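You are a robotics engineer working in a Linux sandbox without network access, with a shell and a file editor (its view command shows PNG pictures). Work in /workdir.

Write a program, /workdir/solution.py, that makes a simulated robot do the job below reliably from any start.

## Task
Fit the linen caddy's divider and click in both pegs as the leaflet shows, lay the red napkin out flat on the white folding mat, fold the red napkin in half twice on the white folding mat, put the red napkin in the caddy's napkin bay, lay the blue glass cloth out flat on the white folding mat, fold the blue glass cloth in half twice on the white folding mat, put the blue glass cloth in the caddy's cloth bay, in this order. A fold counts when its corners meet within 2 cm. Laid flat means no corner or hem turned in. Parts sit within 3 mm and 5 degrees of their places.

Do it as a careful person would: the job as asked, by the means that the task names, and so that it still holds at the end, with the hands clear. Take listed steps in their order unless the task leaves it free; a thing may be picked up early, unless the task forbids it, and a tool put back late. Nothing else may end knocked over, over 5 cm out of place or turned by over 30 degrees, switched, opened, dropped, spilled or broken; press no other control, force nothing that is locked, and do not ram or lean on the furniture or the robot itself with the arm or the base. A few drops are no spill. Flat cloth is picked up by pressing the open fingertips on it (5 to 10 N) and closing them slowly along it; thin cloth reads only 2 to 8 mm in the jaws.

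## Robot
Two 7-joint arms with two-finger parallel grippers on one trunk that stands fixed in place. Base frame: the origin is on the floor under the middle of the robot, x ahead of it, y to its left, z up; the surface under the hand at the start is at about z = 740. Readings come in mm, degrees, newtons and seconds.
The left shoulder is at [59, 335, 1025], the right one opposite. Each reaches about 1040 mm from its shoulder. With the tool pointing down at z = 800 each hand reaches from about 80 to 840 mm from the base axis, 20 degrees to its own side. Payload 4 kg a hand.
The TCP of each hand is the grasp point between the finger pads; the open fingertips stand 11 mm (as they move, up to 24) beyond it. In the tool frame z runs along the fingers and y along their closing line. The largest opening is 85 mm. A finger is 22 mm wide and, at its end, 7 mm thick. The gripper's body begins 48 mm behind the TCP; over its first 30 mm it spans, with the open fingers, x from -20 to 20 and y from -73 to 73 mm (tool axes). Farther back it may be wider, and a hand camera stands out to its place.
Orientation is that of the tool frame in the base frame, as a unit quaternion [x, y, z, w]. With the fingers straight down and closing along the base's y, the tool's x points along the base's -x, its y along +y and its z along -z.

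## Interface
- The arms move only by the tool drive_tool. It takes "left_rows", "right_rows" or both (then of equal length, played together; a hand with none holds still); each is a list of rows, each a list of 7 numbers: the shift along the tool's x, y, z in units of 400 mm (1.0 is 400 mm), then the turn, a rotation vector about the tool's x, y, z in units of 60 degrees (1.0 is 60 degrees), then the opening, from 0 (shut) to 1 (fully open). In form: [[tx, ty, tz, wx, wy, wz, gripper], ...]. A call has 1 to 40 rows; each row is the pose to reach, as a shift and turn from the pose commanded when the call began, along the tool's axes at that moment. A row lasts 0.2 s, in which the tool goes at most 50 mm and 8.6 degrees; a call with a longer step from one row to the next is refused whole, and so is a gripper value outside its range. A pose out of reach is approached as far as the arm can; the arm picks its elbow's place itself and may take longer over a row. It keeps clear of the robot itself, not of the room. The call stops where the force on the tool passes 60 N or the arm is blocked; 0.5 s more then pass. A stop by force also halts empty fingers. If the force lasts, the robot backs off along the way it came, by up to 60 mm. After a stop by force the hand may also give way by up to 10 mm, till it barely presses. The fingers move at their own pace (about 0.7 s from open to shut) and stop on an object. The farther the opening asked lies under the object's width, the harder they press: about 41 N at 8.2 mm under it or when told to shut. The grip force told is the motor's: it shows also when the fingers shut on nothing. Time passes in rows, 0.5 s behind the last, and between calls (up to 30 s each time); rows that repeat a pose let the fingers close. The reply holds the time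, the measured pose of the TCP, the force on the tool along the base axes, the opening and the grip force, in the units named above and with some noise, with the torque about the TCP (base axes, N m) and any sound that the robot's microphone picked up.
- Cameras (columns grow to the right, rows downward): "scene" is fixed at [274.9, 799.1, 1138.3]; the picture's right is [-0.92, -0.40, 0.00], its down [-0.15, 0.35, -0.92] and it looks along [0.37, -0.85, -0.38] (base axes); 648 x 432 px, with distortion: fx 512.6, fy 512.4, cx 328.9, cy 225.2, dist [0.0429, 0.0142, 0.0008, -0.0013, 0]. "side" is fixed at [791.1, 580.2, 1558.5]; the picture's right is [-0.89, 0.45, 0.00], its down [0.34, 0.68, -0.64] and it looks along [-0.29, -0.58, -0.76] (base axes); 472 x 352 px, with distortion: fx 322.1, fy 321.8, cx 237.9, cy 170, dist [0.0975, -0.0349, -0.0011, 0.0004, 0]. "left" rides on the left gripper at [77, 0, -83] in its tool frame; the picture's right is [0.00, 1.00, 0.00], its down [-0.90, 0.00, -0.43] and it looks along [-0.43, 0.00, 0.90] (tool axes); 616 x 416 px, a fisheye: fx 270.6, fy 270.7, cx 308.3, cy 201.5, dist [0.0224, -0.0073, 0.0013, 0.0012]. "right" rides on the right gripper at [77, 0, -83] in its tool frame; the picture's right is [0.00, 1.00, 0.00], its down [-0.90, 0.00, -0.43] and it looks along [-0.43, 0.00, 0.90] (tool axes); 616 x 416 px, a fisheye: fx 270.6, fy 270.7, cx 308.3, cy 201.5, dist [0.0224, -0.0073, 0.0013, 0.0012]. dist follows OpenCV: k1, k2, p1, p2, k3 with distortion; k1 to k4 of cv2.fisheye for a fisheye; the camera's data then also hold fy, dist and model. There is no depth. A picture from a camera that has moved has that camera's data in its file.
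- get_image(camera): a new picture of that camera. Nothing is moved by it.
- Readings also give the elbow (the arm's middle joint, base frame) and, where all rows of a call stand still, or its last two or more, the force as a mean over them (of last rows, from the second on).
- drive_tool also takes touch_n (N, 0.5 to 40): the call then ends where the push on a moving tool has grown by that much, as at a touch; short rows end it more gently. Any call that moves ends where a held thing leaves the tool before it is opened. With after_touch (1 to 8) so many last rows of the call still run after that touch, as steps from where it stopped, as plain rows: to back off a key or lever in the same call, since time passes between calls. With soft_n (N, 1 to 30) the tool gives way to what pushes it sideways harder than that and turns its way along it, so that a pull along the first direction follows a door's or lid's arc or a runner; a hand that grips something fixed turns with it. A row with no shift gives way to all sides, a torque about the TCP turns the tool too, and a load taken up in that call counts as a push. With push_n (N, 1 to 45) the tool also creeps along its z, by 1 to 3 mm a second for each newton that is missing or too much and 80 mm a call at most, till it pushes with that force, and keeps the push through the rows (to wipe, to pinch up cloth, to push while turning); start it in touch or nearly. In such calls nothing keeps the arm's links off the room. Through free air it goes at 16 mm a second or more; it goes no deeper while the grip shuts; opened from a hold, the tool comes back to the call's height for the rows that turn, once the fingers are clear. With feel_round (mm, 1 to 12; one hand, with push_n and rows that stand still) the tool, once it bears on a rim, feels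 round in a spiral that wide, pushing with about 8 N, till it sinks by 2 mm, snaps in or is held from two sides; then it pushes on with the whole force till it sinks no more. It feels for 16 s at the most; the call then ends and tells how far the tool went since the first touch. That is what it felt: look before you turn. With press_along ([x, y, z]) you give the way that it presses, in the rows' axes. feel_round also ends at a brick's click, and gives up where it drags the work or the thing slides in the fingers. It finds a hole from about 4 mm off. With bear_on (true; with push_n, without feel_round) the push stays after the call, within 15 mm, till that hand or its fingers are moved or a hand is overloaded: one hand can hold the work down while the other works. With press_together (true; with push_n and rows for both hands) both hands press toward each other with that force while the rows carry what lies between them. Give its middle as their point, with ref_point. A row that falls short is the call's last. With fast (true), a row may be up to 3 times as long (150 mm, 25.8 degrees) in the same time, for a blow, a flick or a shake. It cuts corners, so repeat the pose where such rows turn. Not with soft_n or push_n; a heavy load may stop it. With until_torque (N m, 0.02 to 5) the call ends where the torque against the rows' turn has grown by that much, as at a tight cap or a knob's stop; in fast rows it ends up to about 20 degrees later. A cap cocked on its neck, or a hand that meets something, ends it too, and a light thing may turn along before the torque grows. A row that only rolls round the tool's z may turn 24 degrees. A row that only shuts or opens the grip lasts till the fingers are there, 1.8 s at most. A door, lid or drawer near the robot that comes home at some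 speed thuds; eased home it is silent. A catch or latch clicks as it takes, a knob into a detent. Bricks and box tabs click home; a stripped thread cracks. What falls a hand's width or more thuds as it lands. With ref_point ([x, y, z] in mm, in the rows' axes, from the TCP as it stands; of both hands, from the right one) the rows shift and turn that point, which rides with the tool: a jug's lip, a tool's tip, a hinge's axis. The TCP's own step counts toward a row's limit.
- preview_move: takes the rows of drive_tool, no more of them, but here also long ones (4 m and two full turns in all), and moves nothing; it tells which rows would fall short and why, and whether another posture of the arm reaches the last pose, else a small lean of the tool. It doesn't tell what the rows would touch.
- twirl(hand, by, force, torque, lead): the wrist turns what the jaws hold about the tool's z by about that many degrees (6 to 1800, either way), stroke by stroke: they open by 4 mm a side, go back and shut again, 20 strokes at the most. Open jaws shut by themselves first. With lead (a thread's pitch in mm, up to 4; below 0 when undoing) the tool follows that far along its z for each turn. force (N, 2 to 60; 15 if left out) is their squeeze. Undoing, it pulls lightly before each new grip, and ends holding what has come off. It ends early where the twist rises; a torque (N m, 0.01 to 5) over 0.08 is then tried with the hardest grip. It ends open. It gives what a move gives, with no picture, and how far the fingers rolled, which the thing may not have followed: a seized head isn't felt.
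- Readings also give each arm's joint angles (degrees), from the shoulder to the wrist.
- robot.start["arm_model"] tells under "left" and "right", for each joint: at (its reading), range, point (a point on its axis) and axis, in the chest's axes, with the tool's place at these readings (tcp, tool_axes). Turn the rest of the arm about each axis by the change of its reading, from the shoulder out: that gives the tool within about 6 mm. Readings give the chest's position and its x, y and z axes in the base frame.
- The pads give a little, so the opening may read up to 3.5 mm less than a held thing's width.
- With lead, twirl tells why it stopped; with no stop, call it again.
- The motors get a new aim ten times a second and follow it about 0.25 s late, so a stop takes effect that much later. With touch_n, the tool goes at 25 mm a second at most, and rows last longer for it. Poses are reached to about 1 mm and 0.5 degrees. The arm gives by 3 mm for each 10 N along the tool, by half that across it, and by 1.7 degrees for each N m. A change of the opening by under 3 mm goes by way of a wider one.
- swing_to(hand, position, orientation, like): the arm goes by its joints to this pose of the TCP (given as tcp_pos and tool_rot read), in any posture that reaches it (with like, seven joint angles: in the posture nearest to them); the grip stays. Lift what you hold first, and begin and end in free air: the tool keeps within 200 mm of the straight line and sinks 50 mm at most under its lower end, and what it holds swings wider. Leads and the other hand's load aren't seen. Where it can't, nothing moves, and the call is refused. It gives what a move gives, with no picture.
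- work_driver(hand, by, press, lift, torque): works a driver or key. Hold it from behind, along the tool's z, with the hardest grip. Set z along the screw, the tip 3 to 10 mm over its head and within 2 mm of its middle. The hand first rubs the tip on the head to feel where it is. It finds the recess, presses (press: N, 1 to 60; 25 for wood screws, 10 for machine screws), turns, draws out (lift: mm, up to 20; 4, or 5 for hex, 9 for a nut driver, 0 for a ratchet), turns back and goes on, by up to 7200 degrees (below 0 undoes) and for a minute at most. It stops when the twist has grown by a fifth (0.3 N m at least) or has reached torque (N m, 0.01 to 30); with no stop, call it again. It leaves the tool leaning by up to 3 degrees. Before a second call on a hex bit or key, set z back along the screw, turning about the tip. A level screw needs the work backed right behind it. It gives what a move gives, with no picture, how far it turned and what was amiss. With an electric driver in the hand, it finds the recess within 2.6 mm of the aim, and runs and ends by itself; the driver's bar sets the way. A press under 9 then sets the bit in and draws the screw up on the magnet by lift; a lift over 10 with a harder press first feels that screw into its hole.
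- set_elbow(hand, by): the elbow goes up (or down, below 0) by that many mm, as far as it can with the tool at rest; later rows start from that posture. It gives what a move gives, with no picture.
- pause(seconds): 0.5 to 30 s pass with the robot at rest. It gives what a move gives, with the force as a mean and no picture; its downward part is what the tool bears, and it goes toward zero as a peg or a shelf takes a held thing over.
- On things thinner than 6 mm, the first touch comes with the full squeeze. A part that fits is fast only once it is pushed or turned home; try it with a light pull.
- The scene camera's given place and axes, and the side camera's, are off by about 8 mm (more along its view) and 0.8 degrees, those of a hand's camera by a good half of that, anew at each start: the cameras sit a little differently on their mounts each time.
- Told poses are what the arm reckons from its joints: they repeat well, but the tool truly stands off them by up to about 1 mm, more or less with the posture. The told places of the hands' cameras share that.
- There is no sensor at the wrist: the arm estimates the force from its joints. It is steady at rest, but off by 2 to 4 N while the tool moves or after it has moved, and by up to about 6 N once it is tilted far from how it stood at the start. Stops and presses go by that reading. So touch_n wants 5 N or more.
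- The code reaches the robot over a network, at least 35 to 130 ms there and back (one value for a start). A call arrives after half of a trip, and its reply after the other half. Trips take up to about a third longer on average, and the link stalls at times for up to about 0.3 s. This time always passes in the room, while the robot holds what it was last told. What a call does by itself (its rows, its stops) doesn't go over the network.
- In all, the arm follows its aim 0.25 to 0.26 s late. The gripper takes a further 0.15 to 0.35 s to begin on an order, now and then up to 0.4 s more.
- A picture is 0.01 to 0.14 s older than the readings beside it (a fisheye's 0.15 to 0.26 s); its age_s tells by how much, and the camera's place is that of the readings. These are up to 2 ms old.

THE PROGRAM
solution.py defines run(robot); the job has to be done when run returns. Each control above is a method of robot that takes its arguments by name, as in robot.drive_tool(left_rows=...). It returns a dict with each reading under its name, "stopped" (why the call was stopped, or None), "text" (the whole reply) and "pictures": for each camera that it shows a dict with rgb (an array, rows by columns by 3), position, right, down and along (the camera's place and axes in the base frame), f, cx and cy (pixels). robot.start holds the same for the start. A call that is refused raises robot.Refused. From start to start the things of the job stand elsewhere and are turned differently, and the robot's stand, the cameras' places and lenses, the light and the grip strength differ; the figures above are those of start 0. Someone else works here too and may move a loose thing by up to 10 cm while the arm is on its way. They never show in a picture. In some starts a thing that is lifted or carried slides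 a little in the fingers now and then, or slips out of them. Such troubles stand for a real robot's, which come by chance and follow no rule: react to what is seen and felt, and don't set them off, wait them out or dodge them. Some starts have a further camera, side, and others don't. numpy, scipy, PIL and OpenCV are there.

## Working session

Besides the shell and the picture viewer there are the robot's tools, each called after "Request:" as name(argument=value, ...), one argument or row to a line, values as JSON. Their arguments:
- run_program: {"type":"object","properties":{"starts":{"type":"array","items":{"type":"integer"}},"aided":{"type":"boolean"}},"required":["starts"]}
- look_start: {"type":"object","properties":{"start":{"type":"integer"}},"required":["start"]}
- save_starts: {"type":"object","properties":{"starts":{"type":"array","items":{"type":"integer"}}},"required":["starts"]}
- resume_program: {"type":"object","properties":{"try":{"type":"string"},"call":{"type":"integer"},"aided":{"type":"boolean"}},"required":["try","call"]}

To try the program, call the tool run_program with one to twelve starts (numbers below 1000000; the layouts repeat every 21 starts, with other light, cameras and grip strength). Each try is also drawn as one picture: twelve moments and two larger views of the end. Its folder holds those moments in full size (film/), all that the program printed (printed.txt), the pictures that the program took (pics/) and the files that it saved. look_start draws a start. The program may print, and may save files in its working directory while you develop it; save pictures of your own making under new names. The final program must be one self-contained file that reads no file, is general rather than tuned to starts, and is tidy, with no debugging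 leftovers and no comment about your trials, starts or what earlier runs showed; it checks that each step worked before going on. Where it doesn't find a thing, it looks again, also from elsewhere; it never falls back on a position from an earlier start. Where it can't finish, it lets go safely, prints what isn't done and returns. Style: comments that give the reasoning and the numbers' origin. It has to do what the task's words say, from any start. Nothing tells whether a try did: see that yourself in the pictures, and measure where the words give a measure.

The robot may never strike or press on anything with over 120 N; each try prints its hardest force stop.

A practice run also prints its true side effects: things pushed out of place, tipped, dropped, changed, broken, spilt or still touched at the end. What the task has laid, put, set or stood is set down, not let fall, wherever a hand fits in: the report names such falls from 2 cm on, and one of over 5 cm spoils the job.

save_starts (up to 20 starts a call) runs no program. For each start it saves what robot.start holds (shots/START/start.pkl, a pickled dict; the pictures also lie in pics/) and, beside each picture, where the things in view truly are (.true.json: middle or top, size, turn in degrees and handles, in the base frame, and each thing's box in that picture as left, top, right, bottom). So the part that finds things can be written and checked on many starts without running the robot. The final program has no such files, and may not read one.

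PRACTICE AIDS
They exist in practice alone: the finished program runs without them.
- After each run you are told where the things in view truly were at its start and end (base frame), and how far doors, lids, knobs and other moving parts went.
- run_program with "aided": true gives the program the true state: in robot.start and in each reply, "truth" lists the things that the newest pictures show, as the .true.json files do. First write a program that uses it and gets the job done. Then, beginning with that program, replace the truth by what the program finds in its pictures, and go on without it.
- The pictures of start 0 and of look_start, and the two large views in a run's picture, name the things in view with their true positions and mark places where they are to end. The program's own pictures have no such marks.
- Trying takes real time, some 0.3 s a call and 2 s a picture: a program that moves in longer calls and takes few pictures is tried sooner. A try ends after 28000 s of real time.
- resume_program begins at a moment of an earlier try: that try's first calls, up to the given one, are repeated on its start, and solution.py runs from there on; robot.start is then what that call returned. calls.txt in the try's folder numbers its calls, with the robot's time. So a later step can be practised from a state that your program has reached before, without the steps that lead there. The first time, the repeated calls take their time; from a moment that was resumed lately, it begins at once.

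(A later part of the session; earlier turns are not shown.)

View /workdir/view/a.png

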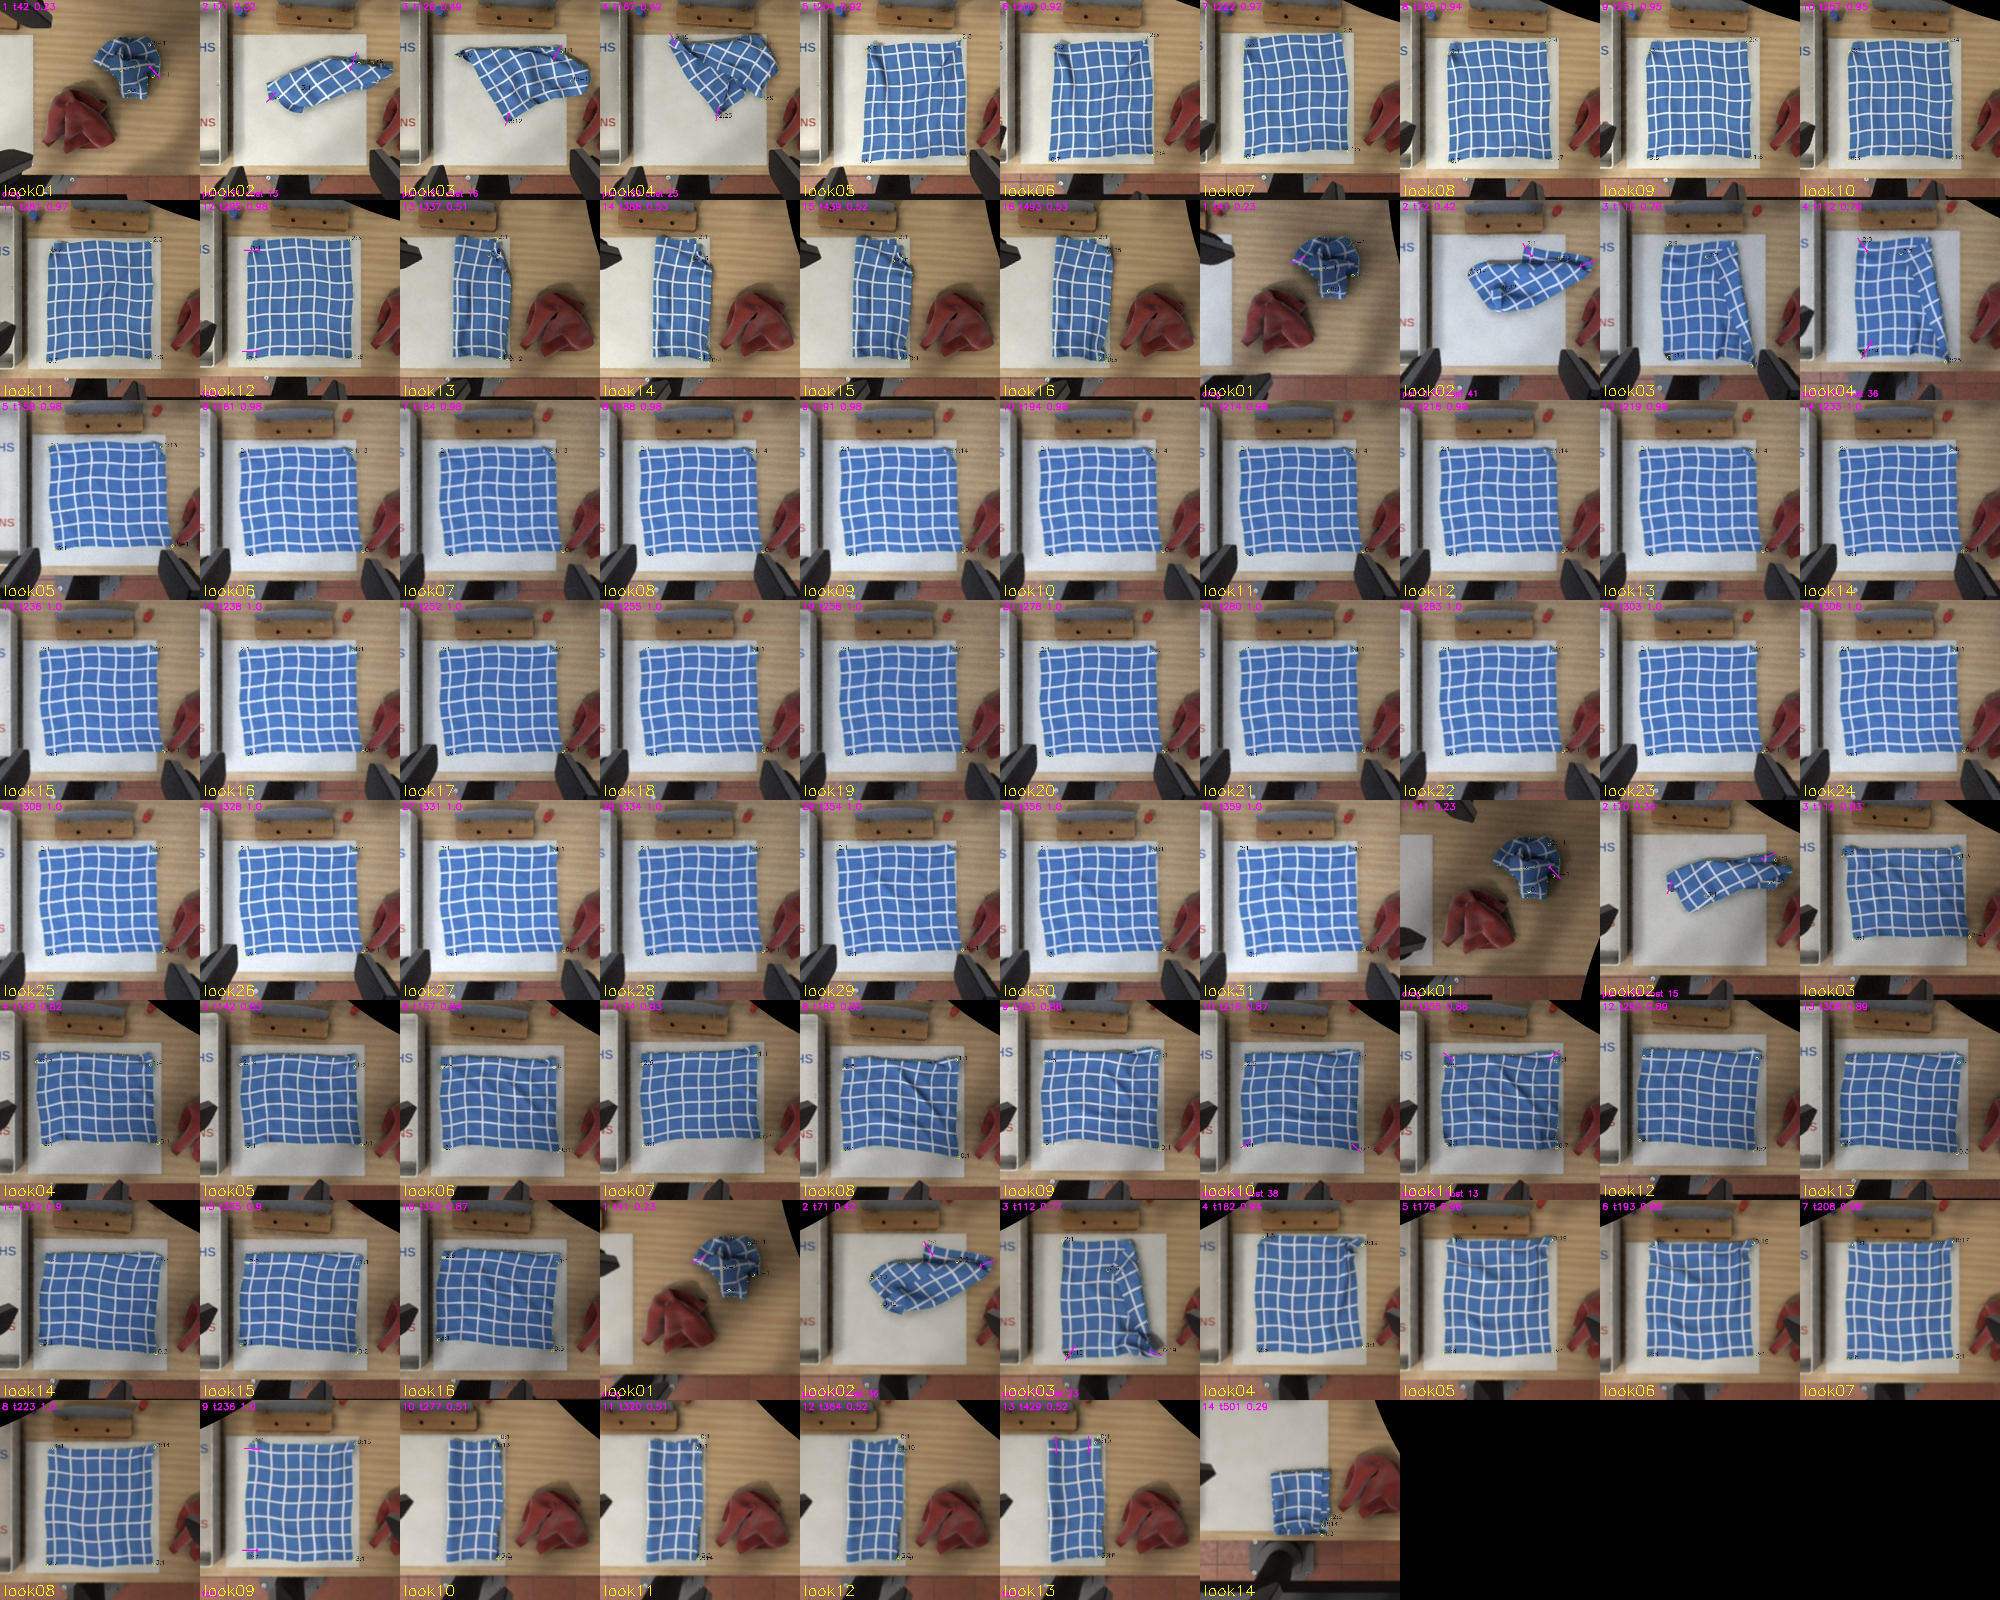

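```bash
cd /workdir && for d in runs/049_* runs/050_*; do echo "== $d $(head -12 $d/log.txt | grep -e '^red' -e '^blue' | cut -c1-150)"; sed -n '/CHECKPOINT flat/,$p' $d/log.txt | grep -e '^ONCE' -e '^TWICE' -e '^STOWED' -e 'pinched' | cut -c1-175; done | head -120
```

```text
== runs/049_start1010 red {'short': 2, 'drag_x': -30, 'until': 260, 'tipW': 32, 'wider': 9, 'press': 12, 'stow': 'spine', 'spineW': 46, 'iron': 0, 'ironF': 8, 'beyond': Tru
  pinched [('r', 'W36', 'lean0', 1.5), ('l', 'W36', 'lean0', 1.5)]  r:c3[34, -1, 9] l:c2[-33, -1, 13]
  TRUTH pinched t=293 [[-141, -179, 2], [-147, 120, 1], [118, 123, 24], [127, -152, 20]] open 0.9 top 27 d [300, 267, 276, 270, 399, 387]
ONCE t=307 sides [133, 290, 137, 296] ERR [((0, 3), [13, 15, 8]), ((1, 2), [-11, -20, 9])] z [2, 1, 10, 10] top 18
ONCE t=327 sides [145, 318, 138, 281] ERR [((0, 3), [24, -13, 5]), ((1, 2), [-27, -37, 0])] z [1, 1, 1, 6] top 25
  pinched [('r', 'W40', 'lean0', 2.0)]  r:c1[-7, 0, -1] r:c2[-39, 3, -14]
  TRUTH pinched t=339 [[-141, -179, 1], [-144, 80, 14], [-175, 74, 1], [-117, -192, 6]] open 0.48 top 28 d [260, 34, 273, 27, 256, 274]
TWICE t=350 sides [168, 166, 139, 136] SPREAD xy 54 3d 54 [[-20, -14], [14, 15], [2, 27], [4, -27]] z [1, 10, 11, 7] top 40
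TWICE t=368 sides [168, 168, 145, 140] SPREAD xy 60 3d 60 [[-19, -12], [16, 16], [3, 28], [1, -32]] z [1, 10, 8, 7] top 39
  pinched [('l', 'W46', 'lean0', 7.9)]  l:c2[-50, 66, -18]
  TRUTH pinched t=384 [[-141, -184, 0], [-114, -153, 11], [-121, -144, 5], [-117, -206, 7]] open 0.24 top 41 d [42, 12, 62, 33, 45, 53]
STOWED t=402 sides [152, 137, 140, 176] SPREAD xy 66 3d 67 [[-31, -22], [8, 25], [1, 29], [23, -33]] z [4, 14, 6, 21] top 39 in bay [-92. -80.] [73. 86.]
== runs/049_start1032 blue {'short': 2, 'drag_x': 90, 'until': 260, 'tipW': 32, 'wider': 9, 'press': 12, 'stow': 'spine', 'spineW': 46, 'iron': 1.5, 'ironF': 8, 'beyond': T
  pinched [('r', 'W36', 'lean0', 2.4), ('l', 'W36', 'lean0', 2.1)]  r:c1[38, -7, 4] l:c2[-33, 5, 16]
  TRUTH pinched t=208 [[-112, -175, 1], [132, -159, 15], [125, 129, 28], [-109, 134, 12]] open 0.9 top 28 d [245, 289, 235, 310, 387, 380]
ONCE t=223 sides [138, 312, 138, 308] ERR [((0, 1), [43, 15, 15]), ((3, 2), [-4, -9, -5])] z [1, 16, 4, 9] top 21
ONCE t=242 sides [138, 311, 137, 308] ERR [((0, 1), [22, 1, 18]), ((3, 2), [-5, -7, -4])] z [1, 19, 4, 8] top 20
  pinched [('r', 'W40', 'lean0', 2.1)]  r:c3[-16, -12, 17] r:c2[-27, -13, 28]
  TRUTH pinched t=254 [[-112, -175, 1], [-93, -168, 19], [-92, 112, 39], [-80, 111, 28]] open 0.48 top 39 d [27, 281, 16, 290, 291, 280]
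TWICE t=265 sides [142, 165, 143, 136] SPREAD xy 29 3d 36 [[-9, -8], [3, -6], [-4, -2], [9, 16]] z [1, 9, 22, 22] top 33
TWICE t=283 sides [142, 167, 144, 140] SPREAD xy 17 3d 18 [[-6, -4], [5, -2], [-5, -1], [6, 8]] z [1, 6, 13, 8] top 34
  pinched [('l', 'W46', 'lean0', 3.5)]  l:c3[-60, 104, -19]
  TRUTH pinched t=300 [[-113, -174, 1], [-102, -176, 5], [-114, -175, 13], [-103, -164, 8]] open 0.22 top 40 d [11, 14, 16, 15, 12, 12]
STOWED t=317 sides [173, 145, 159, 133] SPREAD xy 36 3d 39 [[-7, 8], [20, -12], [-7, -8], [-6, 12]] z [3, 22, 18, 14] top 44 in bay [-74. -97.] [71. 74.]
== runs/049_start1058 red {'short': 2, 'drag_x': -30, 'until': 260, 'tipW': 32, 'wider': 9, 'press': 12, 'stow': 'spine', 'spineW': 46, 'iron': 3, 'ironF': 8, 'beyond': Tru
== runs/049_start1084 blue {'short': 2, 'drag_x': 90, 'until': 260, 'tipW': 32, 'wider': 9, 'press': 12, 'stow': 'spine', 'spineW': 46, 'iron': 0, 'ironF': 8, 'beyond': Tru
  pinched [('r', 'W36', 'lean0', 2.0), ('l', 'W36', 'lean0', 2.7)]  r:c0[42, -25, 4] l:c3[-39, -21, 16]
  TRUTH pinched t=206 [[134, -143, 15], [-123, -162, 4], [-136, 147, 1], [126, 132, 27]] open 0.91 top 29 d [258, 310, 264, 276, 397, 387]
ONCE t=218 sides [137, 303, 142, 310] ERR [((0, 1), [12, -11, 4]), ((3, 2), [-7, 10, -2])] z [1, 5, 1, 3] top 15
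ONCE t=236 sides [135, 304, 138, 311] ERR [((0, 1), [9, -12, 3]), ((3, 2), [-4, 1, -2])] z [1, 4, 1, 3] top 16
  pinched [('l', 'W42', 'lean0', 2.7)]  l:c1[-31, 35, 5]
  TRUTH pinched t=254 [[-135, -128, 1], [-107, -150, 15], [-136, 147, 1], [-134, 142, 3]] open 0.48 top 43 d [38, 299, 5, 271, 276, 294]
TWICE t=266 sides [143, 143, 163, 150] SPREAD xy 24 3d 31 [[3, 2], [14, 5], [-9, -1], [-8, -5]] z [15, 21, 1, 3] top 37
TWICE t=285 sides [160, 152, 150, 127] SPREAD xy 53 3d 54 [[16, 15], [-32, -7], [7, -2], [8, -6]] z [9, 0, 1, 3] top 46
  pinched [('l', 'W46', 'lean0', 4.1)]  l:c2[-46, -90, -25]
  TRUTH pinched t=302 [[-128, 174, 6], [-175, 141, 1], [-136, 147, 1], [-135, 149, 1]] open 0.24 top 42 d [57, 39, 2, 26, 28, 40]
STOWED t=319 sides [147, 153, 161, 167] SPREAD xy 27 3d 31 [[14, 2], [-2, 15], [-11, -9], [-1, -9]] z [18, 15, 3, 12] top 30 in bay [-71. -79.] [93. 80.]
== runs/049_start1112 red {'short': 2, 'drag_x': -30, 'until': 260, 'tipW': 32, 'wider': 9, 'press': 12, 'stow': 'spine', 'spineW': 46, 'iron': 1.5, 'ironF': 8, 'beyond': T
  pinched [('r', 'W36', 'lean0', 1.9), ('l', 'W36', 'lean0', 1.9)]  r:c1[23, -14, 17] l:c2[-18, -23, 2]
  TRUTH pinched t=191 [[-143, -164, 1], [130, -134, 28], [140, 122, 11], [-144, 132, 1]] open 0.89 top 28 d [276, 257, 285, 297, 403, 384]
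ONCE t=205 sides [138, 292, 143, 291] ERR [((0, 1), [5, 12, 1]), ((3, 2), [3, -6, 13])] z [1, 2, 14, 1] top 20
ONCE t=224 sides [144, 291, 139, 292] ERR [((0, 1), [-3, 7, 0]), ((3, 2), [-4, 1, 4])] z [1, 1, 5, 1] top 21
  pinched [('r', 'W42', 'lean0', 1.9)]  r:c1[-46, 31, -12]
  TRUTH pinched t=236 [[-140, -147, 1], [-128, -143, 2], [-148, 133, 5], [-144, 132, 1]] open 0.46 top 24 d [12, 277, 5, 280, 281, 276]
TWICE t=247 sides [222, 179, 239, 144] SPREAD xy 197 3d 197 [[-40, -125], [38, -9], [-2, 68], [2, 65]] z [0, 23, 5, 1] top 28
TWICE t=267 sides [226, 180, 242, 144] SPREAD xy 197 3d 197 [[-40, -123], [39, -12], [-1, 70], [2, 66]] z [0, 9, 3, 1] top 28
  pinched [('l', 'W46', 'lean0', 1.9)]  l:c1[20, 78, -13]
  TRUTH pinched t=290 [[-173, -68, 1], [-107, 53, 7], [-147, 136, 4], [-144, 132, 1]] open 0.31 top 39 d [138, 92, 5, 203, 206, 87]
STOWED t=307 sides [216, 137, 220, 128] SPREAD xy 191 3d 192 [[113, -28], [-56, 61], [-31, -30], [-26, -2]] z [7, 27, -1, 49] top 60 in bay [-135.  -67.] [81. 94.]
== runs/049_start1131 blue {'short': 2, 'drag_x': 90, 'until': 260, 'tipW': 32, 'wider': 9, 'press': 12, 'stow': 'spine', 'spineW': 46, 'iron': 3, 'ironF': 8, 'beyond': Tru
  pinched [('r', 'W36', 'lean-4', 1.9), ('l', 'W36', 'lean0', 2.4)]  r:c0[8, 0, 26] l:c1[-28, -12, 4]
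  TRUTH pinched t=204 [[107, -106, 37], [112, 118, 14], [-167, 129, 2], [-159, -147, 1]] open 0.9 top 37 d [226, 280, 277, 272, 364, 380]
ONCE t=219 sides [277, 150, 279, 153] ERR [((0, 3), [10, -19, 0]), ((1, 2), [-19, 4, -10])] z [1, 13, 3, 1] top 16
ONCE t=236 sides [279, 144, 282, 154] ERR [((0, 3), [13, -8, 0]), ((1, 2), [-11, -5, -10])] z [1, 13, 3, 1] top 16
  pinched [('l', 'W42', 'lean0', 7.7)]  l:c3[-40, 43, -6]
  TRUTH pinched t=254 [[-158, -121, 39], [-156, 134, 13], [-167, 129, 3], [-135, -139, 1]] open 0.48 top 39 d [257, 15, 270, 47, 253, 275]
TWICE t=266 sides [157, 145, 160, 149] SPREAD xy 25 3d 26 [[-7, -3], [7, 11], [-3, 6], [2, -14]] z [9, 11, 3, 15] top 23
TWICE t=279 sides [158, 147, 161, 149] SPREAD xy 24 3d 24 [[-8, -4], [8, 11], [-2, 5], [2, -12]] z [8, 11, 3, 10] top 23
  pinched [('l', 'W46', 'lean0', 8.4)]  l:c3[-66, -82, -14]
  TRUTH pinched t=297 [[-168, 125, 8], [-154, 143, 10], [-167, 129, 3], [-159, 117, 10]] open 0.23 top 43 d [22, 20, 16, 12, 6, 26]
STOWED t=320 sides [152, 162, 157, 129] SPREAD xy 28 3d 32 [[-4, 8], [18, -1], [-4, 1], [-10, -8]] z [14, 10, 4, 25] top 37 in bay [-76. -79.] [83. 87.]
== runs/049_start1137 red {'short': 2, 'drag_x': -30, 'until': 260, 'tipW': 32, 'wider': 9, 'press': 12, 'stow': 'open', 'spineW': 46, 'iron': 0, 'ironF': 8, 'beyond': True
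  pinched [('r', 'W36', 'lean-3', 1.7), ('l', 'W36', 'lean0', 2.1)]  r:c0[41, -31, 3] l:c1[-31, -14, 31]
  TRUTH pinched t=225 [[143, -127, 10], [131, 126, 41], [-140, 155, 5], [-140, -143, 4]] open 0.89 top 41 d [256, 275, 299, 284, 400, 385]
ONCE t=240 sides [142, 287, 146, 295] ERR [((0, 3), [-11, -11, -14]), ((1, 2), [-33, 12, 0])] z [19, 5, 5, 5] top 23
ONCE t=261 sides [142, 288, 142, 299] ERR [((0, 3), [0, 1, -1]), ((1, 2), [-8, 3, 3])] z [5, 3, 6, 4] top 16
  pinched [('l', 'W40', 'lean0', 2.3)]  l:c3[-31, 15, 13]
  TRUTH pinched t=280 [[-135, -110, 32], [-132, 152, 3], [-140, 155, 6], [-125, -114, 24]] open 0.47 top 34 d [264, 9, 271, 13, 267, 267]
TWICE t=293 sides [148, 142, 157, 150] SPREAD xy 23 3d 29 [[4, 7], [3, 4], [-6, 5], [0, -16]] z [11, 2, 4, 23] top 37
TWICE t=306 sides [150, 142, 160, 152] SPREAD xy 19 3d 20 [[5, 6], [5, 1], [-3, 2], [-6, -10]] z [8, 2, 2, 4] top 38
  pinched [('l', 'W46', 'lean-3', 2.3)]  l:c1[-30, -25, 5]
  TRUTH pinched t=322 [[-125, 123, 50], [-114, 132, 23], [-132, 154, 12], [-139, 112, 43]] open 0.25 top 50 d [30, 30, 52, 19, 49, 37]
STOWED t=339 sides [167, 196, 180, 180] SPREAD xy 164 3d 165 [[1, 50], [8, 39], [10, -114], [-18, 26]] z [14, 2, 0, 6] top 61 in bay [ -85. -161.] [78. 65.]
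== runs/049_start1163 blue {'short': 2, 'drag_x': 90, 'until': 260, 'tipW': 32, 'wider': 9, 'press': 12, 'stow': 'open', 'spineW': 46, 'iron': 1.5, 'ironF': 8, 'beyond': Tr
  pinched [('r', 'W36', 'lean-4', 1.9), ('l', 'W36', 'lean3', 2.4)]  r:c2[39, -12, 19] l:c1[-46, -6, 30]
  TRUTH pinched t=331 [[-148, -146, 10], [-131, 104, 41], [147, 112, 25], [158, -141, 12]] open 0.89 top 41 d [253, 279, 254, 307, 393, 381]
ONCE t=348 sides [139, 304, 137, 310] ERR [((0, 1), [14, 14, -8]), ((3, 2), [-11, -3, 1])] z [10, 2, 10, 9] top 20
ONCE t=380 sides [139, 307, 137, 310] ERR [((0, 1), [-1, 14, -4]), ((3, 2), [-8, -4, 3])] z [8, 4, 10, 7] top 18
  pinched [('r', 'W40', 'lean-8', 7.7)]  r:c1[-30, -6, 0]
  TRUTH pinched t=394 [[-139, -140, 14], [-115, -133, 22], [151, -147, 10], [159, -143, 7]] open 0.48 top 34 d [26, 267, 9, 299, 291, 275]
TWICE t=408 sides [284, 168, 235, 139] SPREAD xy 230 3d 230 [[-162, -43], [46, 26], [54, 6], [62, 10]] z [-1, 18, 10, 7] top 29
TWICE t=425 sides [272, 178, 308, 134] SPREAD xy 228 3d 228 [[-158, -41], [64, 15], [46, 10], [48, 16]] z [-1, 13, 7, 1] top 34
  pinched [('l', 'W46', 'lean19', 2.9)]  l:c1[40, -25, -7]
  TRUTH pinched t=443 [[-47, -204, -1], [153, -141, 19], [153, -142, 10], [159, -142, 9]] open 0.36 top 30 d [211, 9, 6, 216, 210, 11]
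STOWED t=460 sides [361, 150, 348, 158] SPREAD xy 331 3d 331 [[91, 51], [21, 161], [-19, -61], [-92, -150]] z [-1, 13, 11, 10] top 52 in bay [ -60. -260.] [140.  79.]
== runs/049_start1189 red {'short': 2, 'drag_x': -30, 'until': 260, 'tipW': 32, 'wider': 9, 'press': 12, 'stow': 'open', 'spineW': 46, 'iron': 3, 'ironF': 8, 'beyond': True
  pinched [('r', 'W36', 'lean0', 2.1), ('l', 'W36', 'lean0', 3.1)]  r:c1[28, -2, 19] l:c2[-33, -14, 11]
  TRUTH pinched t=202 [[-147, -173, 1], [109, -157, 33], [127, 115, 22], [-145, 119, 8]] open 0.91 top 33 d [259, 273, 273, 293, 399, 377]
ONCE t=215 sides [140, 290, 133, 289] ERR [((0, 1), [-2, 15, 2]), ((3, 2), [5, 1, 1])] z [1, 3, 2, 1] top 19
ONCE t=231 sides [290, 134, 291, 146] ERR [((0, 1), [-1, 10, 1]), ((3, 2), [-2, -1, 0])] z [1, 2, 1, 1] top 17
  pinched [('l', 'W40', 'lean0', 2.4)]  l:c1[-35, 18, -3]
  TRUTH pinched t=248 [[-148, -124, 6], [-131, -146, 4], [-149, 120, 1], [-145, 121, 1]] open 0.46 top 29 d [27, 267, 4, 246, 245, 268]
TWICE t=261 sides [147, 151, 148, 153] SPREAD xy 33 3d 37 [[-4, -19], [6, -9], [-3, 13], [1, 14]] z [17, 26, 1, 1] top 35
TWICE t=276 sides [176, 220, 151, 189] SPREAD xy 59 3d 62 [[-19, -1], [-14, 32], [13, -15], [19, -17]] z [12, 20, 1, 0] top 35
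  pinched [('l', 'W46', 'lean-4', 4.9)]  l:c1[-53, 13, 7]
  TRUTH pinched t=296 [[-187, 136, 15], [-178, 165, 23], [-152, 123, 1], [-145, 121, 0]] open 0.29 top 37 d [31, 54, 7, 47, 39, 59]
STOWED t=313 sides [151, 266, 142, 268] SPREAD xy 237 3d 238 [[-30, 3], [16, 155], [8, -76], [6, -82]] z [4, 21, 1, 4] top 45 in bay [-121. -197.] [60. 74.]
== runs/049_start1217 blue {'short': 2, 'drag_x': 90, 'until': 260, 'tipW': 32, 'wider': 9, 'press': 12, 'stow': 'open', 'spineW': 46, 'iron': 0, 'ironF': 8, 'beyond': True
  pinched [('l', 'W36', 'lean4', 1.9), ('r', 'W36', 'lean0', 1.9)]  l:c3[-26, -1, 22] r:c0[37, 6, 6]
  TRUTH pinched t=241 [[163, -103, 19], [166, 140, 6], [-139, 141, 5], [-115, -87, 32]] open 0.88 top 32 d [244, 306, 231, 279, 389, 363]
ONCE t=257 sides [299, 126, 310, 108] ERR [((0, 1), [1, 11, -14]), ((3, 2), [-21, 13, 3])] z [20, 6, 5, 2] top 27
ONCE t=287 sides [301, 124, 307, 136] ERR [((0, 1), [6, -20, -1]), ((3, 2), [-21, 14, -1])] z [4, 3, 2, 3] top 21
  pinched [('r', 'W42', 'lean0', 3.3)]  r:c3[32, -15, -1]
  TRUTH pinched t=300 [[161, 161, 4], [167, 141, 3], [-133, 121, 1], [-107, 106, 14]] open 0.46 top 37 d [20, 301, 32, 274, 297, 277]
TWICE t=312 sides [147, 144, 154, 142] SPREAD xy 25 3d 27 [[6, 10], [10, -11], [-6, 8], [-11, -7]] z [3, 2, 12, 15] top 36
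TWICE t=326 sides [154, 141, 155, 143] SPREAD xy 28 3d 29 [[6, 6], [10, -14], [-6, 10], [-10, -3]] z [3, 2, 9, 9] top 32
== runs/049_start1224 red {'short': 2, 'drag_x': -30, 'until': 260, 'tipW': 32, 'wider': 9, 'press': 12, 'stow': 'open', 'spineW': 46, 'iron': 1.5, 'ironF': 8, 'beyond': Tr
  pinched [('l', 'W36', 'lean8', 1.2), ('r', 'W36', 'lean-3', 1.7)]  l:c0[-27, 29, 7] r:c1[25, 16, 25]
  TRUTH pinched t=233 [[-112, -126, 14], [124, -111, 35], [163, 150, 4], [-116, 144, 26]] open 0.86 top 35 d [238, 266, 280, 271, 391, 351]
ONCE t=253 sides [291, 202, 272, 141] ERR [((0, 3), [-3, 97, 4]), ((1, 2), [35, -7, 3])] z [20, 1, 4, 24] top 30
ONCE t=280 sides [290, 206, 271, 152] ERR [((0, 3), [0, 97, 2]), ((1, 2), [26, -11, 1])] z [24, 2, 3, 26] top 35
  pinched [('l', 'W42', 'lean0', 2.4)]  l:c3[-33, -19, 13]
  TRUTH pinched t=297 [[-118, 52, 28], [137, 162, 1], [164, 151, 3], [-71, 124, 31]] open 0.45 top 34 d [279, 29, 239, 86, 300, 214]
TWICE t=310 sides [164, 217, 152, 230] SPREAD xy 207 3d 207 [[-32, -146], [4, 58], [28, 48], [-1, 42]] z [1, 1, 3, 4] top 41
TWICE t=313 sides [150, 214, 151, 211] SPREAD xy 207 3d 207 [[-32, -146], [4, 58], [28, 48], [-1, 42]] z [1, 1, 3, 4] top 41
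  pinched [('l', 'W46', 'lean0', 2.4)]  l:c3[-54, -23, -8]
  TRUTH pinched t=331 [[105, -41, 1], [142, 142, 2], [164, 147, 3], [128, 135, 3]] open 0.28 top 38 d [187, 22, 37, 178, 198, 15]
STOWED t=346 sides [133, 192, 103, 184] SPREAD xy 156 3d 156 [[-62, -74], [21, -4], [36, 10], [5, 68]] z [13, 6, 3, 3] top 59 in bay [-95. -96.] [41. 94.]
== runs/049_start1252 blue {'short': 2, 'drag_x': 90, 'until': 260, 'tipW': 32, 'wider': 9, 'press': 12, 'stow': 'open', 'spineW': 46, 'iron': 3, 'ironF': 8, 'beyond': True
  pinched [('r', 'W36', 'lean0', 2.4), ('l', 'W36', 'lean3', 2.9)]  r:c1[37, -10, 7] l:c2[-41, -32, 1]
```

```bash
cd /workdir; wc -l src/*.py dev/devhead.py; cat dev/mk.sh; cat src/10_geometry.py
```

```text
   118 src/10_geometry.py
   366 src/20_motion.py
   168 src/30_eyes.py
   183 src/40_find.py
    84 src/50_bench.py
   193 src/60_parts.py
   105 src/70_outline.py
   272 src/75_hands.py
    97 src/78_touch.py
   277 src/80_cloth.py
   229 src/85_fold.py
    44 src/88_stow.py
   187 dev/devhead.py
  2323 total
#!/bin/bash
# mk.sh experiment.py -> solution.py (library + dev helpers + experiment); also dev/lib.py
cd /workdir
cat src/[1-8]*.py dev/devhead.py > dev/lib.py
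[ -n "$1" ] && cat dev/lib.py "$1" > solution.py && python3 -m py_compile solution.py
exit 0
import collections
import itertools

import numpy as np
import cv2
from scipy import ndimage, optimize
from scipy.spatial.transform import Rotation

HANDS = ('left', 'right')
UP = np.array([0.0, 0.0, 1.0])


# ---------------------------------------------------------------- geometry

def unit(v):
    v = np.asarray(v, float)
    return v / (np.linalg.norm(v, axis=-1, keepdims=True) + 1e-12)


def heading(degrees):
    """Level unit vector; 0 is straight ahead, 90 is the robot's left."""
    return np.array([np.cos(np.radians(degrees)), np.sin(np.radians(degrees)), 0.0])


def bearing(v):
    return float(np.degrees(np.arctan2(v[1], v[0])))


def wrap(degrees, period=360.0):
    return (degrees + period / 2) % period - period / 2


def at(point, z):
    return np.array([point[0], point[1], z], float)


def grid(*values):
    return np.stack(np.meshgrid(*values, indexing='ij'), -1).reshape(-1, len(values)).astype(float)


def length(v):
    return np.linalg.norm(v, axis=-1)


def angle(a, b):
    return np.degrees(np.arccos(np.clip((unit(a) * unit(b)).sum(-1), -1, 1)))


def turn(axis, degrees):
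    cross, radians = np.cross(np.eye(3), unit(axis)), np.radians(degrees)[..., None, None]
    return np.eye(3) + np.sin(radians) * cross + (1 - np.cos(radians)) * (cross @ cross)


def tool(yaw, lean=0.0):
    """Tool axes with the fingers down and the camera on the side `yaw`.

    `lean` swings the fingertips toward that side. It turns about the closing line, so both
    fingertips stay at one height."""
    return turn(UP, yaw) @ turn([0, 1, 0], -lean) @ np.diag([1.0, -1.0, -1.0])


def leaning(yaw, lean):
    """Like tool(), with the fingertips swung along a level vector whose length is in degrees."""
    return Rotation.from_rotvec(np.radians(np.cross(lean, UP))).as_matrix() @ tool(yaw)


def yaw_and_lean(axes):
    """The inverse of leaning()."""
    level = at(axes[:, 2], 0)
    lean = unit(level) * np.degrees(np.arctan2(np.linalg.norm(level), -axes[2, 2]))
    return bearing(Rotation.from_rotvec(np.radians(np.cross(UP, lean))).apply(axes[:, 0])), lean


def project(cam, points):
    """Pixels at which a camera shows points of the base frame."""
    d = np.asarray(points, float) - cam['position']
    x, y, z = d @ cam['right'], d @ cam['down'], d @ cam['along']
    k = cam['dist']
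    if cam['model'] == 'fisheye':
        r = np.hypot(x, y) + 1e-9
        t = np.arctan2(r, z)
        t2 = t * t
        s = t * (1 + t2 * (k[0] + t2 * (k[1] + t2 * (k[2] + t2 * k[3])))) / r
        u, v = x * s, y * s
    else:
        z = np.maximum(z, 1e-3)
        x, y = np.clip(x / z, -2, 2), np.clip(y / z, -2, 2)
        r2 = x * x + y * y
        s = 1 + r2 * (k[0] + r2 * (k[1] + r2 * k[4]))
        u = x * s + 2 * k[2] * x * y + k[3] * (r2 + 2 * x * x)
        v = y * s + k[2] * (r2 + 2 * y * y) + 2 * k[3] * x * y
    return np.stack([cam['f'] * u + cam['cx'], cam['fy'] * v + cam['cy']], -1)


def rays(cam, pixels):
    """Unit directions in the base frame along which pixels look."""
    pixels = np.asarray(pixels, float)
    flat = pixels.reshape(-1, 2)
    x, y = (flat[:, 0] - cam['cx']) / cam['f'], (flat[:, 1] - cam['cy']) / cam['fy']
    k = cam['dist']
    if cam['model'] == 'fisheye':
        r = np.hypot(x, y) + 1e-12
        t = r
        for _ in range(6):
            t2 = t * t
            t = r / (1 + t2 * (k[0] + t2 * (k[1] + t2 * (k[2] + t2 * k[3]))))
        d = np.stack([np.sin(t) * x / r, np.sin(t) * y / r, np.cos(t)], -1)
    else:
        q = cv2.undistortPoints(np.stack([x, y], -1)[:, None], np.eye(3), np.array(k, float))[:, 0]
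        d = unit(np.c_[q, np.ones(len(q))])
    return (d @ np.array([cam['right'], cam['down'], cam['along']])).reshape(*pixels.shape[:-1], 3)


def on_level(cam, pixels, z):
    """Where pixels meet the level plane at height z."""
    d = rays(cam, pixels)
    return cam['position'] + d * ((z - cam['position'][2]) / np.minimum(d[..., 2], -1e-3))[..., None]
```

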